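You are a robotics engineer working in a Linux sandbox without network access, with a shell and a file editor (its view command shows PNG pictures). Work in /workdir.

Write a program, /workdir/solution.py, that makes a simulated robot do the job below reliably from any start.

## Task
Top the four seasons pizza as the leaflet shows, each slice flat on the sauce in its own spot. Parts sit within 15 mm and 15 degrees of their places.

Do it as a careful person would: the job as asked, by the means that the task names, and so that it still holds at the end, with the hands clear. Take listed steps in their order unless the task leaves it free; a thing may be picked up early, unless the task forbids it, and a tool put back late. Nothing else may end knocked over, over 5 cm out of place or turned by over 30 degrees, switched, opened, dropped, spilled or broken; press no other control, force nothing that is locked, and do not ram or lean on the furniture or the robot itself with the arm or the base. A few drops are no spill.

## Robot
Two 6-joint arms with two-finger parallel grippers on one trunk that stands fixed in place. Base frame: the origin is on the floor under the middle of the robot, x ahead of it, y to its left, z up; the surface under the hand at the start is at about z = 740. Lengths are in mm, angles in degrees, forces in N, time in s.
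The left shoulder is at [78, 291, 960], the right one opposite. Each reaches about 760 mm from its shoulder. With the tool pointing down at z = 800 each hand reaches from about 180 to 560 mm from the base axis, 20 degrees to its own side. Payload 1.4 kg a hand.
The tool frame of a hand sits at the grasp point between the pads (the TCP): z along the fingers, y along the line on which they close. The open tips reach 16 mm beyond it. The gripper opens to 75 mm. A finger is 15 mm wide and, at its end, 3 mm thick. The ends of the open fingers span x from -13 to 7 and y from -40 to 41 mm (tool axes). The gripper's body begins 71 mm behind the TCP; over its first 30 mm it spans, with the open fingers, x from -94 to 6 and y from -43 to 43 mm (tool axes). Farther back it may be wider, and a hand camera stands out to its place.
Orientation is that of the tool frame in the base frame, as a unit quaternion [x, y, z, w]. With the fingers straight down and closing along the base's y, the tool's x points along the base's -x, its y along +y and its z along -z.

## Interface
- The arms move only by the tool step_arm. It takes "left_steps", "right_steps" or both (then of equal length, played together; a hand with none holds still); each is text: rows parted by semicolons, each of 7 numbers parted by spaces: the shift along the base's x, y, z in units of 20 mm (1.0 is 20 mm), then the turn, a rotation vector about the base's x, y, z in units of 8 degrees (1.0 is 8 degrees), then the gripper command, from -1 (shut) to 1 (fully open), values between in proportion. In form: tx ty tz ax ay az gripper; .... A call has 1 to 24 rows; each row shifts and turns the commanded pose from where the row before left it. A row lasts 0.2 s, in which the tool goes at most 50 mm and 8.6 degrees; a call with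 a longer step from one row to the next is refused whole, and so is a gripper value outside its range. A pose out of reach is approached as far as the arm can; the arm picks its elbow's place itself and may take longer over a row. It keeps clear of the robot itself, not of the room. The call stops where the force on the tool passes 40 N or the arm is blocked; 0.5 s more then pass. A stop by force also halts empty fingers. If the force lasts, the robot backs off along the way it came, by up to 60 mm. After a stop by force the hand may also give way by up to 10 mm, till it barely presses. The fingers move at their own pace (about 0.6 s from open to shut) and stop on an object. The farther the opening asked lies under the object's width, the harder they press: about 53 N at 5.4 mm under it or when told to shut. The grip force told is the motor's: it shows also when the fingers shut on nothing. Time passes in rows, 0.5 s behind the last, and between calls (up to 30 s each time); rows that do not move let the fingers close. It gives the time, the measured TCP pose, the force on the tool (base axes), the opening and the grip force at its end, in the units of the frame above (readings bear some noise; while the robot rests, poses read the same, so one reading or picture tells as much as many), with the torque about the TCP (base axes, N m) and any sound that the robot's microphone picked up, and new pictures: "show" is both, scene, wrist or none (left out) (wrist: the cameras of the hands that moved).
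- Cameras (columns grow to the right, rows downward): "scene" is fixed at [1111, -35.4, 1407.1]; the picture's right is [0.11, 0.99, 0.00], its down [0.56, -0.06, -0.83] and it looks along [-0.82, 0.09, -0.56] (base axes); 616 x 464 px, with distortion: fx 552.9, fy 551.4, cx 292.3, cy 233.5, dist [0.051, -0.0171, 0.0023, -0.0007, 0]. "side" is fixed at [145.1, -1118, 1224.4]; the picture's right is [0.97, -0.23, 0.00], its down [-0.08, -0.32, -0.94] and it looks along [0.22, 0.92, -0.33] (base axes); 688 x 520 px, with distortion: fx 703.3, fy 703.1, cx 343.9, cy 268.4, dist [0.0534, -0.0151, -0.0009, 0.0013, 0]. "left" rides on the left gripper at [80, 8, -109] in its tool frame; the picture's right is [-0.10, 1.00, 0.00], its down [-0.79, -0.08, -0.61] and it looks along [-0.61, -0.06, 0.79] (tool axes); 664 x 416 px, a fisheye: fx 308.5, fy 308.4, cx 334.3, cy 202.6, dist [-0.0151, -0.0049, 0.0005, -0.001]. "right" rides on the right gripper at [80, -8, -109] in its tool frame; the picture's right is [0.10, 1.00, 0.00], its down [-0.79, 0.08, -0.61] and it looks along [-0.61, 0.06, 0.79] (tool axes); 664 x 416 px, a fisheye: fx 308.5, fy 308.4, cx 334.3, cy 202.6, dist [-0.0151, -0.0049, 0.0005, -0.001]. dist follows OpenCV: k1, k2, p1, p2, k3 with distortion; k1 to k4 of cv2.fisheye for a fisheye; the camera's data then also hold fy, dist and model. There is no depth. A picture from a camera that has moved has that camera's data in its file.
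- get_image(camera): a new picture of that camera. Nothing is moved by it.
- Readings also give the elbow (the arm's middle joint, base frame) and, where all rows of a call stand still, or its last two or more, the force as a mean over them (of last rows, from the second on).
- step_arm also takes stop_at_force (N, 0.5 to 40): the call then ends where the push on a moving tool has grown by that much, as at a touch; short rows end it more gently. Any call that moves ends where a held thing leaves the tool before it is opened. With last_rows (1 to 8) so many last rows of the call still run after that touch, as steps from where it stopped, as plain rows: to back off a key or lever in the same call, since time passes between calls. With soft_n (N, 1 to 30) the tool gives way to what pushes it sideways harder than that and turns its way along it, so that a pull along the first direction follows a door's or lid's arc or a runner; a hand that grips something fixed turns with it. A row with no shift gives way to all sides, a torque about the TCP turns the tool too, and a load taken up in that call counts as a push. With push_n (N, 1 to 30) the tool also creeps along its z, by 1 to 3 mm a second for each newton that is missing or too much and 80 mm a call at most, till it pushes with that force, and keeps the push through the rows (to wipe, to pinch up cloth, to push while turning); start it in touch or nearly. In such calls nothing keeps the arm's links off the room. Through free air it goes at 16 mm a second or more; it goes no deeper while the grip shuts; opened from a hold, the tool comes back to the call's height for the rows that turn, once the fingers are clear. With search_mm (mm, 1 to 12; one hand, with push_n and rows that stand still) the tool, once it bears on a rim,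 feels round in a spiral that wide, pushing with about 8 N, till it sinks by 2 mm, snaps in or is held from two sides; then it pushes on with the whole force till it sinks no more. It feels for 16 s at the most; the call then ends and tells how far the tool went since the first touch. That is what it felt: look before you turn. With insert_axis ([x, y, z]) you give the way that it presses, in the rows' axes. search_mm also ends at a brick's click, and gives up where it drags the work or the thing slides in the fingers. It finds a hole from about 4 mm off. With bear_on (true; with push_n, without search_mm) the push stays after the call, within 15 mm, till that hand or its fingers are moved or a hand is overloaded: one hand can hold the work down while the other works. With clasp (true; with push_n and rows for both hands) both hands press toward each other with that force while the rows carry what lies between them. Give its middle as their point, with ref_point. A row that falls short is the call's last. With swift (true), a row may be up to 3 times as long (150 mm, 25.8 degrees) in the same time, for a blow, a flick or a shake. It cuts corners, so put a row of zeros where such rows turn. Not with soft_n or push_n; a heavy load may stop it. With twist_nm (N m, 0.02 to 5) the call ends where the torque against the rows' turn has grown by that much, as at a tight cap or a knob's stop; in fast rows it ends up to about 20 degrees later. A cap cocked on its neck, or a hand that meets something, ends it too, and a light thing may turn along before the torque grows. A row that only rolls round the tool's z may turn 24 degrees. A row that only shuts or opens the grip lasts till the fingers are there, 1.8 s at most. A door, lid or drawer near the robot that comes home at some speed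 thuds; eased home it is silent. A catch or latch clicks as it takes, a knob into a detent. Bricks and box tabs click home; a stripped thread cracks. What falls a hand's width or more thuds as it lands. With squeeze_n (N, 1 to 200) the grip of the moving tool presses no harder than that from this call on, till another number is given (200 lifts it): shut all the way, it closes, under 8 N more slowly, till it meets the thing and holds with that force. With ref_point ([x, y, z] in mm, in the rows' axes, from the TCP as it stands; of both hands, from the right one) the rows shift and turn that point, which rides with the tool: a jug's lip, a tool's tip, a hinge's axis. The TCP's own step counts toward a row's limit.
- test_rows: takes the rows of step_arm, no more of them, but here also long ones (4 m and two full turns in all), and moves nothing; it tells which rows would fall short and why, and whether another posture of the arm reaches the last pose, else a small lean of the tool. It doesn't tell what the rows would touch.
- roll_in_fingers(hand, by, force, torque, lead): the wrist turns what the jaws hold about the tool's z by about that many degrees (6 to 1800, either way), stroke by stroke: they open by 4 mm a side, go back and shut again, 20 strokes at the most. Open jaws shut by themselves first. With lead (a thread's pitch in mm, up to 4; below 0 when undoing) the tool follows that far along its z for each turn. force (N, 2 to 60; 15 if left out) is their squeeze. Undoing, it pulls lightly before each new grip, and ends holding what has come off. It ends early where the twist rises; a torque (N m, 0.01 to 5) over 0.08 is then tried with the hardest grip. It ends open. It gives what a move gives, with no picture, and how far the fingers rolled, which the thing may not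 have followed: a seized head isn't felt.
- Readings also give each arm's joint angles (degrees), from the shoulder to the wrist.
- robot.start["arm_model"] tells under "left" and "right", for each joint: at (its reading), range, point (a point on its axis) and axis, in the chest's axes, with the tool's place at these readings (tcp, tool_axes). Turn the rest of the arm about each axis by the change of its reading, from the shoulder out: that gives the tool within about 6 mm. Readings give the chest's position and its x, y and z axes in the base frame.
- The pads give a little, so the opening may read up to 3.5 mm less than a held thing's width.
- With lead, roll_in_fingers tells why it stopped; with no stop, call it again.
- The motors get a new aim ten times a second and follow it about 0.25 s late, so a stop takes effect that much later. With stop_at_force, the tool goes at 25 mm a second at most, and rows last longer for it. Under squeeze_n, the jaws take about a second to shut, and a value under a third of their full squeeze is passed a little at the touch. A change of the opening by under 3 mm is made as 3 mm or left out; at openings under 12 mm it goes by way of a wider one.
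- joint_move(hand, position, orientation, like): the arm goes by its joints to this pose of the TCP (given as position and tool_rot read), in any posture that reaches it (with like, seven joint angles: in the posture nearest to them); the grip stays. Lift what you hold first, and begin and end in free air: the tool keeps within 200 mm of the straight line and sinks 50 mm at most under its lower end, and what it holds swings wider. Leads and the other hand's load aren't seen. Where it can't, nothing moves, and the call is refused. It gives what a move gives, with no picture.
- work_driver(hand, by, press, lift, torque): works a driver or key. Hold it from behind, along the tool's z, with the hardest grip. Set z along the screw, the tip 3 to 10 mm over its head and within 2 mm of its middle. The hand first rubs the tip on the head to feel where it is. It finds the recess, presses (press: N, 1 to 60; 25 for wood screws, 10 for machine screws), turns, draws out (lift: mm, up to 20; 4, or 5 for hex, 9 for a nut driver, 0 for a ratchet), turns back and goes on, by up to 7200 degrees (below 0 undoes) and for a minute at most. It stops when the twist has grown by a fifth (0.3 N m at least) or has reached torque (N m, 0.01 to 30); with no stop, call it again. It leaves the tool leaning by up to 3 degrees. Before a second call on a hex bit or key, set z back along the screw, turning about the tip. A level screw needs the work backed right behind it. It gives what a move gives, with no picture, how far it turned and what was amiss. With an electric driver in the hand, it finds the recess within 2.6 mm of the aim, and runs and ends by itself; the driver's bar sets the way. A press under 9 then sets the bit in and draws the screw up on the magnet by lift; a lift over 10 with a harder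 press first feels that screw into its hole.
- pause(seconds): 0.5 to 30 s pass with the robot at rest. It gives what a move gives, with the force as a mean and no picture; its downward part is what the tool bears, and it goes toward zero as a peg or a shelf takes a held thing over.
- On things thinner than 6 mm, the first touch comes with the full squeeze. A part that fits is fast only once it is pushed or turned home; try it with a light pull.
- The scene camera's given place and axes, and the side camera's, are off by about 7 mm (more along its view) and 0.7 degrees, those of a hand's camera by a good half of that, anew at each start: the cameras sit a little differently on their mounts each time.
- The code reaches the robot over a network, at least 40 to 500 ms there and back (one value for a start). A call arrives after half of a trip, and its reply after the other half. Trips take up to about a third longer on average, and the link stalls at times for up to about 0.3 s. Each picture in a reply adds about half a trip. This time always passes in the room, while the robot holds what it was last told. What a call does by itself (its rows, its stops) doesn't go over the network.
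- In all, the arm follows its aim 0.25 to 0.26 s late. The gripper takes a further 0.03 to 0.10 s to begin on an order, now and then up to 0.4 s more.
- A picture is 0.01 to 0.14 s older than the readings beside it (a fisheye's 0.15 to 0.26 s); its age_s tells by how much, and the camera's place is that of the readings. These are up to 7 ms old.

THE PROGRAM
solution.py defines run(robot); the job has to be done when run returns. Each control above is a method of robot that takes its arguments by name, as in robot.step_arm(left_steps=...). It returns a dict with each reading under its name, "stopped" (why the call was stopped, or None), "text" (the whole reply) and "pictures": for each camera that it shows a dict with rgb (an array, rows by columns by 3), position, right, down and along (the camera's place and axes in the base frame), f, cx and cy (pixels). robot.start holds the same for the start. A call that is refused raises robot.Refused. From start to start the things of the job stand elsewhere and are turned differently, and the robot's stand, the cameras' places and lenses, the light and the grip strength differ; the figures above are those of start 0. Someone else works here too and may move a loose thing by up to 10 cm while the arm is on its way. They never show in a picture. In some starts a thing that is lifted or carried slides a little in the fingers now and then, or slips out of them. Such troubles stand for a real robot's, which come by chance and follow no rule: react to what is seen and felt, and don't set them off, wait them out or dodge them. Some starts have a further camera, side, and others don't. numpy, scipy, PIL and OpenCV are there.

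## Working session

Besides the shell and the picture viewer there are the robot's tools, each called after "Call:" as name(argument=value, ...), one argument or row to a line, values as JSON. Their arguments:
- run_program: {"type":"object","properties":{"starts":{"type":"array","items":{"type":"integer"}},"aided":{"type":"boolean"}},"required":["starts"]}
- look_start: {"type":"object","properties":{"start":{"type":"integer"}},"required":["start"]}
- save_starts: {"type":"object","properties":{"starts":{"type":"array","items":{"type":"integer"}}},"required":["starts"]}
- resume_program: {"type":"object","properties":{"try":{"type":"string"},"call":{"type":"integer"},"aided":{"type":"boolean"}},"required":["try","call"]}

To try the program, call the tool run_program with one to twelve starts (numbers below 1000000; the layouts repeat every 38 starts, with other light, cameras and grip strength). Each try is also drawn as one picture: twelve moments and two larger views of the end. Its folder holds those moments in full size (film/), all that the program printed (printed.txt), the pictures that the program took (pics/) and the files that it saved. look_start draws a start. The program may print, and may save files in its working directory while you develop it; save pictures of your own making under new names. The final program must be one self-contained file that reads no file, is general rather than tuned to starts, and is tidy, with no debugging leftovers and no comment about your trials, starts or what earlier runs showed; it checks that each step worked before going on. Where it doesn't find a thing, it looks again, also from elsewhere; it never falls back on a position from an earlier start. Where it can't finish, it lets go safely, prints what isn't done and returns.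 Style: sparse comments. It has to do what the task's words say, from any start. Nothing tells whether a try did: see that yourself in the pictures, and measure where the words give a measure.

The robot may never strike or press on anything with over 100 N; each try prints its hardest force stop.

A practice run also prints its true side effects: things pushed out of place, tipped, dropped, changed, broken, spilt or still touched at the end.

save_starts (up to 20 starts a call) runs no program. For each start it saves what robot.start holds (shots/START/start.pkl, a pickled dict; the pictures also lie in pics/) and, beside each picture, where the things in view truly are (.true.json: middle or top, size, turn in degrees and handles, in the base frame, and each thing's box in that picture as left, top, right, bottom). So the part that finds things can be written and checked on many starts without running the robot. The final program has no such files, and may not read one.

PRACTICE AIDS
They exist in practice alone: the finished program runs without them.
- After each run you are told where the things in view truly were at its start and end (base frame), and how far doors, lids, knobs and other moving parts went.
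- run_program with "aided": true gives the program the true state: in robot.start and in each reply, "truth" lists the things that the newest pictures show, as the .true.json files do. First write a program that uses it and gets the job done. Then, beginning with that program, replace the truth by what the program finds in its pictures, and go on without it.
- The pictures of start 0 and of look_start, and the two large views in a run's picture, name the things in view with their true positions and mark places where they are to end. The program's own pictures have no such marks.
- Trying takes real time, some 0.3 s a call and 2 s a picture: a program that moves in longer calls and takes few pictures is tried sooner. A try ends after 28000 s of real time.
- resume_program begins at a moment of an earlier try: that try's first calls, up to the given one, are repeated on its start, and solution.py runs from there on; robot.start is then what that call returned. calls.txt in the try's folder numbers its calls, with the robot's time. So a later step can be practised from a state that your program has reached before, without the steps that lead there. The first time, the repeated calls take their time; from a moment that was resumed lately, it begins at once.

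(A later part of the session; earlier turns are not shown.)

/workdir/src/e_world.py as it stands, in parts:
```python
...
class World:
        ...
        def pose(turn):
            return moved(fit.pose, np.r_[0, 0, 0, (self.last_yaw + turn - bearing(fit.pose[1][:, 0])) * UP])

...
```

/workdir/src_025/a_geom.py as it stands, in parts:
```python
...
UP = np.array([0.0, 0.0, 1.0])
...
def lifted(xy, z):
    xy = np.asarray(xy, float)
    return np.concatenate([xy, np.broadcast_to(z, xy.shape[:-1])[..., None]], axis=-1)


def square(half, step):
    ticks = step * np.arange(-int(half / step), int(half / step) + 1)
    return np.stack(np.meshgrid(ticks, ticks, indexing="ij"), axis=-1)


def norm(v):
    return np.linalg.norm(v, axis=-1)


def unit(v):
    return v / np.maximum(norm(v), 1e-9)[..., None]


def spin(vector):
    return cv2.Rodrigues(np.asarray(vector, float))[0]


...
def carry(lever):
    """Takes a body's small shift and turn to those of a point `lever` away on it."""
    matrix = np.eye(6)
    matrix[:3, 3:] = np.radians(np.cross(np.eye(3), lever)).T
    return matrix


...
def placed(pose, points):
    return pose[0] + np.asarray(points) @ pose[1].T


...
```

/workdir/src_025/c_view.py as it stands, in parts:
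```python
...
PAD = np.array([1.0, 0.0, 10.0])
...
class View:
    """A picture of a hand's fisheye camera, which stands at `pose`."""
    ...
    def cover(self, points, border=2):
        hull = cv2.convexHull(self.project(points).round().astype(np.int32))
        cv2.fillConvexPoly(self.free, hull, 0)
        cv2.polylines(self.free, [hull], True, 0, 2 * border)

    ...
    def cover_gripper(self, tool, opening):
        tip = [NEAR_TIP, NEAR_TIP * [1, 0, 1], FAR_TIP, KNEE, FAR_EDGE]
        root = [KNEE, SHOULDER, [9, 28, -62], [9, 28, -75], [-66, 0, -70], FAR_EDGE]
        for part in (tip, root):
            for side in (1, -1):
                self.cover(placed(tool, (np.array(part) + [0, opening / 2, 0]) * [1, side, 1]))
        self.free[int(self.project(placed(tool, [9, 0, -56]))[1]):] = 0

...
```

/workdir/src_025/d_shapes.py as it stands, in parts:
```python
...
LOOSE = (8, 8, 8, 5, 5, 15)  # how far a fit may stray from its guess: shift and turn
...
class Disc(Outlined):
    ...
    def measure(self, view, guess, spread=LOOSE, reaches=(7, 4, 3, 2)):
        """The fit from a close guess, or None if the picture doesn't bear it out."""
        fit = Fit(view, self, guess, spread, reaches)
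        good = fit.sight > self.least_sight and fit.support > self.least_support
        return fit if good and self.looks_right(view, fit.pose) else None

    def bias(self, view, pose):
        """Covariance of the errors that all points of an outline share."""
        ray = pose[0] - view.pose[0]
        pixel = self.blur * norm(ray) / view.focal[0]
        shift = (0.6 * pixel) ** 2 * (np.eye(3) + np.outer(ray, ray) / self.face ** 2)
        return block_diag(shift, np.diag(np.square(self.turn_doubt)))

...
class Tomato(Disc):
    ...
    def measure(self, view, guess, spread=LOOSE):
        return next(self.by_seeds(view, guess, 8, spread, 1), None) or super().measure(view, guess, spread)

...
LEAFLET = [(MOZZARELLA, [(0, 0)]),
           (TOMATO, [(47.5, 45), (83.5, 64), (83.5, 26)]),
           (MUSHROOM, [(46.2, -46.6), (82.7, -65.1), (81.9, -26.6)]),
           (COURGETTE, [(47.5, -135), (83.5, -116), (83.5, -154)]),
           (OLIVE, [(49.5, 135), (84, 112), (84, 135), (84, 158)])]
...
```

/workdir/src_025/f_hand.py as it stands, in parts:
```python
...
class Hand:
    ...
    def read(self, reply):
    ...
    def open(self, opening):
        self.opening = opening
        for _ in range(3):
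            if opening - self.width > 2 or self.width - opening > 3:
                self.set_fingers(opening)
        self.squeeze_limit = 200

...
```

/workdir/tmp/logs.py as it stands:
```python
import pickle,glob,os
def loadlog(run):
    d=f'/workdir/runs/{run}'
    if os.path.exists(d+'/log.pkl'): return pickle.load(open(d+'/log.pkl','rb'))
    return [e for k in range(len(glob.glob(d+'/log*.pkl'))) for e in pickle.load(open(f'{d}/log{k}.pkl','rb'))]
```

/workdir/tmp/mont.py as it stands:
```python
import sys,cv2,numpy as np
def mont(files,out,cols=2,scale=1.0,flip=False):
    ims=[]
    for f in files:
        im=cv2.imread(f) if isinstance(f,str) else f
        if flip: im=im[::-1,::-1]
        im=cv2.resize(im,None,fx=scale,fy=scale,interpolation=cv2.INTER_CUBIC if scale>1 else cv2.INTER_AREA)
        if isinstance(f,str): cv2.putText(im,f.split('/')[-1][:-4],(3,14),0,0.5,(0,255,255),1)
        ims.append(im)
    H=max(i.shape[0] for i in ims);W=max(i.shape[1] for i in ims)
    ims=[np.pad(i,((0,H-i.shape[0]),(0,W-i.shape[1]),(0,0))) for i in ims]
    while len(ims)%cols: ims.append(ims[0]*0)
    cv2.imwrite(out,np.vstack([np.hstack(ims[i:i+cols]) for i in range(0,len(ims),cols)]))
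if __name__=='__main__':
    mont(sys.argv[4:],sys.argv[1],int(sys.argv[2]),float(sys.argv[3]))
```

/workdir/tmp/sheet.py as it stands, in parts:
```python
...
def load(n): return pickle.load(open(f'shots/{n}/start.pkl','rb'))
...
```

```bash
cd /workdir; cat > tmp/bias1.py <<'EOF'
"""errors of fits against the truth, for flat slices -> tmp/bias.pkl"""
exec(open('tmp/olv.py').read().split("if __name__")[0])
S={s.name:s for s,_ in LEAFLET}; out=[]
for f in sorted(glob.glob('tmp/views_02[345]*.pkl')):
    run=f[10:-4]; L=loadlog(run)
    for e in pickle.load(open(f,'rb')):
        v=View(L[e['i']][2]['pictures'][e['side']],e['pose'],e['gains']); v.cover_gripper(e['tool'],e['width'])
        if e['held']: v.cover(placed(e['held'][1],np.vstack([lifted(S[e['held'][0]].footprint,z) for z in (0,-11)])),3)
        for x in e['truth']:
            s=S.get(x['name'].split()[0])
            if not s or x['tilt']>1 or x['foot_top_z'][0]>762: continue
            p=np.r_[x['centre'][:2],x['foot_top_z'][1]]+e['off']*[1,1,0]+[0,0,.3]; ray=p-v.pose[0]
            if norm(ray)>320: continue
            g=(p,spin(UP*np.radians(x['yaw']+90))); fit=s.measure(v,g)
            if not fit: continue
            d=fit.pose[0]-p; B=s.bias(v,fit.pose); C=np.linalg.inv(fit.information+np.diag(1/np.square(LOOSE)))+B; u=unit(ray)
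            out.append(dict(run=run,i=e['i'],side=e['side'],name=s.name,r=norm(ray),depth=d@u,sd=np.sqrt(u@C[:3,:3]@u),tilt=np.degrees(np.arccos(fit.pose[1][2,2])),tsd=np.sqrt(C[3,3]+C[4,4]),sauce=x['foot_top_z'][0]>757,sight=fit.sight,sup=fit.support,elev=np.degrees(np.arcsin(-u[2])),lat=norm(d-u*(d@u))))
pickle.dump(out,open('tmp/bias.pkl','wb'))
EOF
python3 tmp/bias1.py; cat > tmp/bias2.py <<'EOF'
import pickle,numpy as np
np.set_printoptions(linewidth=200,suppress=True,precision=1)
D=pickle.load(open('tmp/bias.pkl','rb'))
for n in ('mozzarella','tomato','mushroom','courgette','olive'):
  for sauce in (0,1):
    for lo,hi in ((0,200),(200,320)):
        d=[x for x in D if x['name']==n and lo<x['r']<=hi and x['sauce']==sauce]
        if not d: continue
        pc=np.array([100*x['depth']/x['r'] for x in d]); t=np.array([x['tilt'] for x in d])
        print('%-10s sauce %d r<%d n%3d depth%% pct'%(n,sauce,hi,len(d)),np.percentile(pc,[0,5,50,95,100]),'model sd%% %.1f'%np.median([100*x['sd']/x['r'] for x in d]),' tilt',np.percentile(t,[50,95,100]),'sd %.1f'%np.median([x['tsd'] for x in d]),'lat',np.percentile([x['lat'] for x in d],[50,99]))
for run in sorted({x['run'] for x in D}):
    print(run,*['%s %s'%(side[0],' '.join('%s%.1f'%(n[:3],np.median([100*x['depth']/x['r'] for x in D if x['run']==run and x['side']==side and x['name']==n and x['r']<230] or [np.nan])) for n in ('mozzarella','tomato','mushroom','courgette','olive'))) for side in ('left','right')])
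EOF
python3 tmp/bias2.py
```

```text
mozzarella sauce 0 r<200 n  8 depth% pct [-1.1 -1.  -0.4  0.2  0.4] model sd% 0.8  tilt [0.8 2.  2.1] sd 2.9 lat [0.3 0.8]
mozzarella sauce 0 r<320 n  5 depth% pct [-1.  -1.  -0.8  0.2  0.4] model sd% 1.5  tilt [1.  1.3 1.4] sd 2.9 lat [0.6 0.9]
mozzarella sauce 1 r<200 n214 depth% pct [-4.8 -2.4 -0.4  1.1  3.6] model sd% 0.8  tilt [ 1.1  6.3 13. ] sd 2.9 lat [0.5 2.5]
mozzarella sauce 1 r<320 n 87 depth% pct [-4.4 -3.4 -0.9  0.9  2.7] model sd% 1.3  tilt [1.2 2.6 3.4] sd 3.0 lat [0.8 1.8]
tomato     sauce 0 r<200 n 92 depth% pct [-1.6 -0.9 -0.   0.6  1.9] model sd% 1.5  tilt [0.4 0.9 1.1] sd 3.4 lat [0.7 1.7]
tomato     sauce 0 r<320 n 36 depth% pct [-1.5 -1.2 -0.   2.3  9.7] model sd% 2.2  tilt [ 0.6  7.2 30.2] sd 4.1 lat [ 0.8 10.5]
tomato     sauce 1 r<200 n295 depth% pct [-3.4 -1.7 -0.2  0.9  3.2] model sd% 1.4  tilt [0.4 1.3 2.8] sd 3.2 lat [0.5 1.7]
tomato     sauce 1 r<320 n320 depth% pct [-5.1 -0.8  0.6  2.1  3.2] model sd% 2.2  tilt [0.7 1.8 7.4] sd 3.4 lat [0.8 2.9]
mushroom   sauce 0 r<200 n102 depth% pct [-1.8 -0.1  0.7  1.8  2.8] model sd% 1.1  tilt [0.5 2.2 3.3] sd 3.0 lat [0.2 2.1]
mushroom   sauce 0 r<320 n227 depth% pct [-3.8 -1.1  0.2  1.5  2.8] model sd% 1.8  tilt [0.8 2.1 4.6] sd 3.0 lat [0.4 4.6]
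mushroom   sauce 1 r<200 n257 depth% pct [-3.4 -1.4 -0.4  0.8  2.9] model sd% 1.2  tilt [1.  1.7 2.3] sd 2.9 lat [0.6 1.3]
mushroom   sauce 1 r<320 n324 depth% pct [-6.8 -2.6 -1.1  0.3  3.3] model sd% 1.7  tilt [1.1 2.  3.4] sd 2.9 lat [0.7 2.3]
courgette  sauce 0 r<200 n 35 depth% pct [0.1 0.5 0.8 1.6 1.9] model sd% 1.1  tilt [0.3 1.8 2.8] sd 2.9 lat [0.4 1.6]
courgette  sauce 0 r<320 n 22 depth% pct [-3.4 -1.   0.1  1.3  2.5] model sd% 1.7  tilt [1.3 3.2 3.8] sd 3.2 lat [0.8 2.8]
courgette  sauce 1 r<200 n309 depth% pct [-9.2 -1.5  1.1  1.9  4.6] model sd% 1.1  tilt [0.7 4.  7.3] sd 3.0 lat [0.5 1.6]
courgette  sauce 1 r<320 n179 depth% pct [-8.8 -6.  -3.1  1.1  1.7] model sd% 1.6  tilt [1.5 4.8 8. ] sd 3.0 lat [0.7 2.5]
olive      sauce 0 r<200 n106 depth% pct [-2.5 -1.5  0.1  1.6  5.5] model sd% 2.9  tilt [1.3 5.2 7.6] sd 3.6 lat [0.4 1.9]
olive      sauce 0 r<320 n 90 depth% pct [-1.9 -0.4  0.5  2.6  4.6] model sd% 5.0  tilt [ 3.9  9.4 12.7] sd 4.4 lat [0.5 3.8]
olive      sauce 1 r<200 n271 depth% pct [-7.6 -1.1  0.8  4.3 11. ] model sd% 2.9  tilt [ 2.7 12.  17.4] sd 3.7 lat [0.5 1.3]
olive      sauce 1 r<320 n133 depth% pct [-0.8  0.2  2.5  6.  10.3] model sd% 4.5  tilt [ 8.  16.  17.5] sd 4.9 lat [0.7 2.6]
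023_start11 l moz-0.3 tom-0.6 mus-0.2 cou-0.7 oli1.8 r moz0.1 tom-0.1 mus-0.1 cou1.0 oli-0.1
023_start37 l moz0.5 tom-0.0 mus0.5 counan olinan r moz-1.3 tomnan musnan cou1.5 oli2.6
024_start30 l moz-0.5 tom-0.3 mus-0.1 cou1.1 oli0.8 r moz-0.6 tom0.2 mus-0.8 cou0.9 oli1.2
024_start37 l moz-1.4 tom0.1 mus0.4 counan oli1.7 r moz-0.3 tom0.1 mus-0.4 cou1.1 oli0.0
025_start15 l moz-1.1 tom-0.2 mus0.3 cou1.2 oli1.1 r moz-0.1 tom0.6 mus-0.6 cou1.5 oli0.3
025_start28 l moz-0.9 tom-0.1 mus0.1 cou-8.7 oli1.6 r moz-0.2 tom0.3 mus-0.8 cou0.9 oli0.9
025_start31 l moz-0.9 tom-0.0 mus-0.6 cou-2.1 oli1.0 r moz-0.1 tom1.2 mus-1.1 cou0.7 oli0.6
025_start5 l moz-0.4 tom0.0 mus0.4 counan olinan r moz-0.7 tom0.4 mus-0.6 cou1.2 oli0.3
```

```bash
cd /workdir; cat > tmp/fz.py <<'EOF'
import sys; sys.path.insert(0,'tmp')
import numpy as np
from logs import loadlog
L=loadlog(sys.argv[1]); s=sys.argv[2]; z=0
for i in range(int(sys.argv[3]),int(sys.argv[4])+1):
    n,kw,r=L[i]
    if s+'_steps' in kw:
        R=np.array([x.split() for x in kw[s+'_steps'].split(';')],float); z+=R[:,2].sum()*20
    if s+'_position' in r: print(i,n[:5],'cmd dz %.1f'%z,r[s+'_position'],r[s+'_contact_force'],r[s+'_width'],r[s+'_finger_force'])
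EOF
python3 tmp/fz.py 025_start5 left 68 82; echo; python3 tmp/fz.py 025_start5 right 254 299; python3 - <<'EOF'
import sys; sys.path.insert(0,'/workdir/tmp')
import os; os.chdir('/workdir')
from logs import loadlog
L=loadlog('025_start5')
for i in (70,255):
    print([t for t in L[i][2]['truth'] if 'tray' in t['name'] or 'courg' in t['name']])
EOF
```

```text
68 step_ cmd dz -129.4 [382.1, 259.2, 782.6] [-4.8, 1.2, 1.0] 49.0 0.1
69 pause cmd dz -129.4 [382.1, 258.9, 782.7] [-1.0, -0.1, 1.0] 49.0 0.0
71 step_ cmd dz -146.7 [384.3, 256.1, 767.3] [0.9, 0.2, 1.3] 49.0 0.0
72 step_ cmd dz -142.9 [382.7, 255.3, 766.5] [2.7, 0.5, -1.4] 49.0 0.0
73 step_ cmd dz -141.9 [382.7, 255.8, 768.3] [1.3, 0.5, 0.0] 49.0 0.1
74 step_ cmd dz -139.5 [384.9, 255.7, 769.8] [-1.6, 1.4, 0.2] 49.0 0.1
75 step_ cmd dz -159.2 [384.6, 254.9, 759.5] [-4.1, 1.7, 5.7] 49.0 0.0
76 step_ cmd dz -159.2 [385.0, 253.9, 759.5] [-0.2, 1.1, 5.8] 41.0 0.9
77 step_ cmd dz -159.2 [385.0, 253.9, 759.4] [0.0, 0.7, 4.4] 41.0 0.8
78 step_ cmd dz -159.2 [385.5, 254.9, 759.5] [-1.2, 1.4, 4.9] 50.0 0.1
79 step_ cmd dz -159.2 [385.8, 254.4, 759.4] [0.2, -0.3, 6.0] 43.3 1.1
80 step_ cmd dz -108.2 [384.1, 256.4, 799.9] [0.9, -0.4, -1.7] 43.0 0.0
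81 step_ cmd dz -108.2 [384.3, 256.0, 799.9] [0.3, 0.7, -1.2] 43.0 0.1
82 step_ cmd dz -108.2 [384.3, 255.9, 800.0] [-0.1, 0.1, -1.0] 43.0 0.0

254 pause cmd dz 0.0 [387.6, -393.8, 796.5] [0.3, 0.0, 1.2] 45.0 0.1
256 step_ cmd dz -18.2 [386.8, -395.6, 776.6] [-2.6, 0.1, 0.0] 45.0 0.1
257 step_ cmd dz -30.9 [388.0, -395.3, 766.3] [-1.5, 0.0, 4.0] 45.0 0.0
258 step_ cmd dz -31.7 [387.9, -395.8, 766.3] [0.2, 0.5, 3.5] 45.0 0.0
259 step_ cmd dz -31.7 [387.8, -395.7, 766.3] [-0.3, 0.6, 3.1] 38.2 0.7
260 step_ cmd dz -31.7 [387.8, -395.7, 766.3] [0.1, 0.7, 3.2] 38.2 0.2
261 step_ cmd dz -31.7 [387.9, -396.0, 766.3] [-0.9, 0.7, 3.4] 45.0 0.0
262 step_ cmd dz -31.7 [388.1, -395.9, 766.4] [-1.2, -0.1, 4.3] 38.2 0.7
263 step_ cmd dz -31.7 [388.1, -395.9, 766.4] [-1.8, 0.0, 5.2] 38.2 0.5
264 step_ cmd dz -31.7 [388.3, -396.2, 766.3] [-2.0, 0.4, 3.7] 47.2 0.0
265 step_ cmd dz -31.7 [388.6, -396.1, 766.4] [-0.8, -0.1, 4.3] 40.3 0.8
266 step_ cmd dz -31.7 [388.6, -396.2, 766.4] [-0.5, -0.1, 4.4] 40.3 0.6
267 step_ cmd dz -31.7 [388.6, -396.3, 766.4] [-0.7, 1.3, 3.6] 49.3 0.0
268 step_ cmd dz -31.7 [388.6, -396.3, 766.4] [-2.0, 0.4, 3.4] 42.4 1.2
269 step_ cmd dz 20.8 [389.8, -394.4, 809.5] [4.0, -2.1, -2.2] 42.2 0.0
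270 step_ cmd dz 20.8 [389.9, -394.9, 809.7] [-0.1, 0.1, -2.4] 42.2 0.0
271 step_ cmd dz 20.8 [390.0, -394.9, 809.8] [-0.8, 0.1, -1.3] 42.2 0.0
272 step_ cmd dz 20.8 [390.6, -395.2, 810.9] [1.5, 0.2, -0.4] 45.4 0.0
273 pause cmd dz 20.8 [390.6, -395.3, 810.8] [0.7, -0.5, -0.7] 45.4 0.1
275 step_ cmd dz 0.3 [386.8, -394.7, 794.3] [0.4, 0.2, 1.3] 45.4 0.2
276 pause cmd dz 0.3 [386.7, -394.7, 794.3] [0.4, 0.7, 0.8] 45.4 0.0
278 step_ cmd dz -17.4 [385.4, -393.9, 775.9] [-4.8, 2.6, 0.9] 45.4 0.0
279 step_ cmd dz -12.7 [387.2, -392.3, 777.5] [-1.2, -0.8, -1.6] 45.4 0.1
280 step_ cmd dz -30.0 [388.4, -394.8, 766.3] [0.6, 0.1, 4.0] 45.4 0.1
281 step_ cmd dz -30.0 [388.5, -395.0, 766.5] [1.7, 0.3, 2.4] 38.3 0.1
282 step_ cmd dz -30.0 [388.6, -395.1, 766.5] [-0.4, 0.6, 2.7] 35.4 1.7
283 step_ cmd dz 21.6 [387.8, -393.8, 811.2] [-0.8, 0.4, -2.0] 35.3 0.2
284 step_ cmd dz 21.6 [387.9, -393.8, 811.1] [0.4, -0.1, -1.4] 35.3 0.1
285 step_ cmd dz 21.6 [387.9, -393.8, 811.2] [0.1, -0.9, -1.9] 35.3 0.1
286 step_ cmd dz 21.6 [388.7, -394.1, 811.7] [-0.5, -0.1, -2.0] 45.4 0.0
287 pause cmd dz 21.6 [388.8, -394.2, 811.8] [0.8, 0.5, -1.2] 45.4 0.1
289 step_ cmd dz -0.1 [386.7, -395.3, 793.4] [-6.5, 1.9, 1.3] 45.4 0.1
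290 pause cmd dz -0.1 [386.3, -394.7, 793.2] [-1.4, -0.1, 0.9] 45.4 0.1
292 step_ cmd dz -17.3 [385.7, -392.9, 776.1] [-5.5, 0.3, 1.4] 45.4 0.1
293 step_ cmd dz -11.5 [388.8, -393.8, 777.6] [-1.9, -0.4, -1.2] 45.4 0.0
294 step_ cmd dz -29.9 [387.5, -393.7, 766.4] [3.2, -1.9, 1.5] 45.4 0.0
295 step_ cmd dz -29.9 [387.4, -394.2, 766.3] [-1.2, 0.6, 2.1] 37.4 0.6
296 step_ cmd dz -29.9 [387.4, -394.2, 766.3] [-0.5, -0.2, 1.3] 37.4 0.1
297 step_ cmd dz -29.9 [387.5, -394.6, 766.5] [-1.1, 0.9, 1.2] 44.4 0.1
298 step_ cmd dz -29.9 [387.5, -394.7, 766.5] [-0.3, -1.0, 1.6] 37.4 0.2
299 step_ cmd dz -29.9 [387.5, -394.7, 766.5] [-0.4, -0.1, 1.1] 34.8 2.4
[{'name': 'courgette slice', 'centre': [308.0, -391.0, 749.0], 'size': [36.0, 36.0, 11.0], 'yaw': -88.0, 'tilt': 0, 'foot_top_z': [744.0, 755.0]}, {'name': 'courgette slice', 'centre': [388.0, -388.0, 749.0], 'size': [36.0, 36.0, 11.0], 'yaw': -88.0, 'tilt': 0, 'foot_top_z': [744.0, 755.0]}, {'name': 'courgette slice', 'centre': [468.0, -386.0, 749.0], 'size': [36.0, 36.0, 11.0], 'yaw': -88.0, 'tilt': 0, 'foot_top_z': [744.0, 755.0]}, {'name': 'steel topping tray', 'centre': [393.0, 231.0, 745.0], 'size': [180.0, 260.0, 11.0], 'yaw': -88.0, 'tilt': 0, 'foot_top_z': [740.0, 751.0]}]
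[{'name': 'courgette slice', 'centre': [308.0, -391.0, 749.0], 'size': [36.0, 36.0, 11.0], 'yaw': -88.0, 'tilt': 0, 'foot_top_z': [744.0, 755.0]}, {'name': 'courgette slice', 'centre': [388.0, -388.0, 749.0], 'size': [36.0, 36.0, 11.0], 'yaw': -88.0, 'tilt': 0, 'foot_top_z': [744.0, 755.0]}, {'name': 'courgette slice', 'centre': [364.0, -87.0, 766.0], 'size': [36.0, 36.0, 11.0], 'yaw': -38.0, 'tilt': 0, 'foot_top_z': [760.0, 771.0]}, {'name': 'blue topping tray', 'centre': [387.0, -348.0, 745.0], 'size': [180.0, 320.0, 11.0], 'yaw': -88.0, 'tilt': 0, 'foot_top_z': [740.0, 751.0]}]
```

```bash
cd /workdir; cat > tmp/pnp.py <<'EOF'
"""camera height by the truth (directions only) against the filter's"""
exec(open('tmp/olv.py').read().split("if __name__")[0])
from scipy.optimize import least_squares
S={s.name:s for s,_ in LEAFLET}; out=[]
for f in sorted(glob.glob('tmp/views_02[345]*.pkl')):
    run=f[10:-4]; L=loadlog(run)
    for e in pickle.load(open(f,'rb')):
        v=View(L[e['i']][2]['pictures'][e['side']],e['pose'],e['gains']); v.cover_gripper(e['tool'],e['width'])
        if e['held']: continue
        P=[];U=[];N=[];Q=[]
        for x in e['truth']:
            s=S.get(x['name'].split()[0])
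            if not s or x['tilt']>1 or x['foot_top_z'][0]>762: continue
            z=x['foot_top_z'][0]; z={744:743.8,740:739.8,760:759.9}.get(z,z)
            p=np.r_[x['centre'][:2],z+s.height]+e['off']*[1,1,0]; ray=p-v.pose[0]
            if norm(ray)>300: continue
            fit=s.measure(v,(p,spin(UP*np.radians(x['yaw']+90))))
            if not fit or fit.sight<.8: continue
            P.append(p); U.append(unit(fit.pose[0]-v.pose[0])); N.append(s.name); Q.append(fit.pose[0])
        if len(P)<4: continue
        P,U=np.array(P),np.array(U)
        def res(d):
            W=U@spin(np.radians(d[3:])).T; r=P-v.pose[0]-d[:3]
            return np.r_[np.cross(r,W).ravel()/.4,d[3:]/.5]
        o=least_squares(res,np.zeros(6),loss='soft_l1'); C=np.linalg.inv(o.jac.T@o.jac)
        tip=placed(e['tool'],PAD); M=carry(tip-v.pose[0])[2]; dz=M@o.x; sd=np.sqrt(M@C@M)
        dep=[(n,100*(norm(q-v.pose[0])/norm(p-v.pose[0]-o.x[:3])-1),norm(q-v.pose[0]),p[2]>765) for n,p,q in zip(N,P,Q)]
        out.append(dict(run=run,i=e['i'],side=e['side'],dz=dz,sd=sd,n=len(P),tray=(P[:,2]<765).mean(),tipz=tip[2],dep=dep))
pickle.dump(out,open('tmp/pnp.pkl','wb'))
EOF
python3 tmp/pnp.py; cat > tmp/pnp2.py <<'EOF'
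import pickle,numpy as np
D=pickle.load(open('tmp/pnp.pkl','rb'))
for run in sorted({x['run'] for x in D}):
  for side in ('left','right'):
    d=[x for x in D if x['run']==run and x['side']==side and x['sd']<1.0]
    if not d: continue
    f=lambda a:'%5.1f(%2d)'%(np.median(a),len(a)) if a else '    -    '
    print(run,side[0],'true-est tip z: trays',f([x['dz'] for x in d if x['tray']>.5]),'pizza',f([x['dz'] for x in d if x['tray']<=.5]),' depth%',*[n[:3]+f([k[1] for x in d for k in x['dep'] if k[0]==n and k[2]<220]) for n in ('mozzarella','tomato','mushroom','courgette','olive')])
EOF
python3 tmp/pnp2.py
```

```text
023_start11 l true-est tip z: trays     -     pizza  -1.6( 4)  depth% moz -0.2( 2) tom -0.2( 3) mus  0.7( 4) cou -0.4( 3) oli  1.0( 1)
023_start11 r true-est tip z: trays  -0.9( 6) pizza  -1.0( 9)  depth% moz  0.0( 5) tom -0.1(10) mus -0.1( 9) cou  1.4(14) oli  0.0(24)
023_start37 l true-est tip z: trays   0.1(11) pizza     -      depth% moz    -     tom -0.4(11) mus  0.1(12) cou    -     oli    -    
024_start30 l true-est tip z: trays  -3.1( 1) pizza  -1.2(34)  depth% moz  0.4(19) tom  0.4(58) mus  0.3(54) cou  1.8(46) oli  1.3(58)
024_start30 r true-est tip z: trays  -0.6( 2) pizza  -1.1(30)  depth% moz -0.2(19) tom  0.4(20) mus -0.5(37) cou  1.3(64) oli  1.9(67)
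024_start37 l true-est tip z: trays     -     pizza  -0.8( 3)  depth% moz -0.8( 2) tom -0.3( 4) mus  0.1( 3) cou    -     oli  2.4( 1)
024_start37 r true-est tip z: trays  -0.7( 3) pizza  -0.8( 6)  depth% moz  0.2( 5) tom  0.5( 7) mus -0.2(10) cou  1.4( 7) oli  0.4(16)
025_start15 l true-est tip z: trays  -0.4( 1) pizza  -0.8( 5)  depth% moz -0.6( 4) tom  0.6( 6) mus -0.5( 6) cou  1.8( 2) oli  1.7( 9)
025_start15 r true-est tip z: trays  -0.7( 4) pizza  -0.7( 6)  depth% moz  0.1( 5) tom  0.4( 5) mus -0.6(10) cou  1.7(10) oli  0.4(19)
025_start28 l true-est tip z: trays  -1.8( 1) pizza  -0.9( 6)  depth% moz  0.6( 4) tom  0.6(16) mus  0.2( 4) cou -8.0( 6) oli  1.3( 4)
025_start28 r true-est tip z: trays  -1.7( 2) pizza  -0.9(21)  depth% moz -0.0( 9) tom -0.0( 5) mus -0.4(14) cou  1.3(36) oli  1.1(22)
025_start31 l true-est tip z: trays     -     pizza  -0.8(13)  depth% moz -1.2( 8) tom  0.2(16) mus -0.7(10) cou -2.3(12) oli  0.8(25)
025_start31 r true-est tip z: trays  -0.8( 2) pizza  -0.6(10)  depth% moz -0.0( 5) tom  0.9( 4) mus -1.2(10) cou  0.4(14) oli  1.0(18)
025_start5 l true-est tip z: trays  -0.4( 1) pizza  -0.6( 3)  depth% moz -1.6( 1) tom  0.4( 7) mus  0.2( 5) cou    -     oli    -    
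025_start5 r true-est tip z: trays     -     pizza  -0.9( 3)  depth% moz    -     tom    -     mus -1.0( 1) cou  1.1( 2) oli    -    
```

```bash
cd /workdir; ls; wc -l src/*; cat build.sh
```

```text
__pycache__
build.sh
pics
runs
shots
solution.py
src
src_016
src_019
src_023
src_025
start0
tmp
   89 src/a_geom.py
   82 src/b_arm.py
  185 src/c_view.py
  373 src/d_shapes.py
  290 src/e_world.py
  269 src/f_hand.py
  458 src/g_job.py
   74 src/z_dev.py
 1820 total
#!/bin/sh
# ./build.sh [dev]
cd /workdir; cat src/a_geom.py src/b_arm.py src/c_view.py src/d_shapes.py src/e_world.py src/f_hand.py src/g_job.py > solution.py
[ -n "$1" ] && cat src/z_dev.py >> solution.py
[ -n "$2" ] && cat "$2" >> solution.py
python3 -m py_compile solution.py && wc -l solution.py
```

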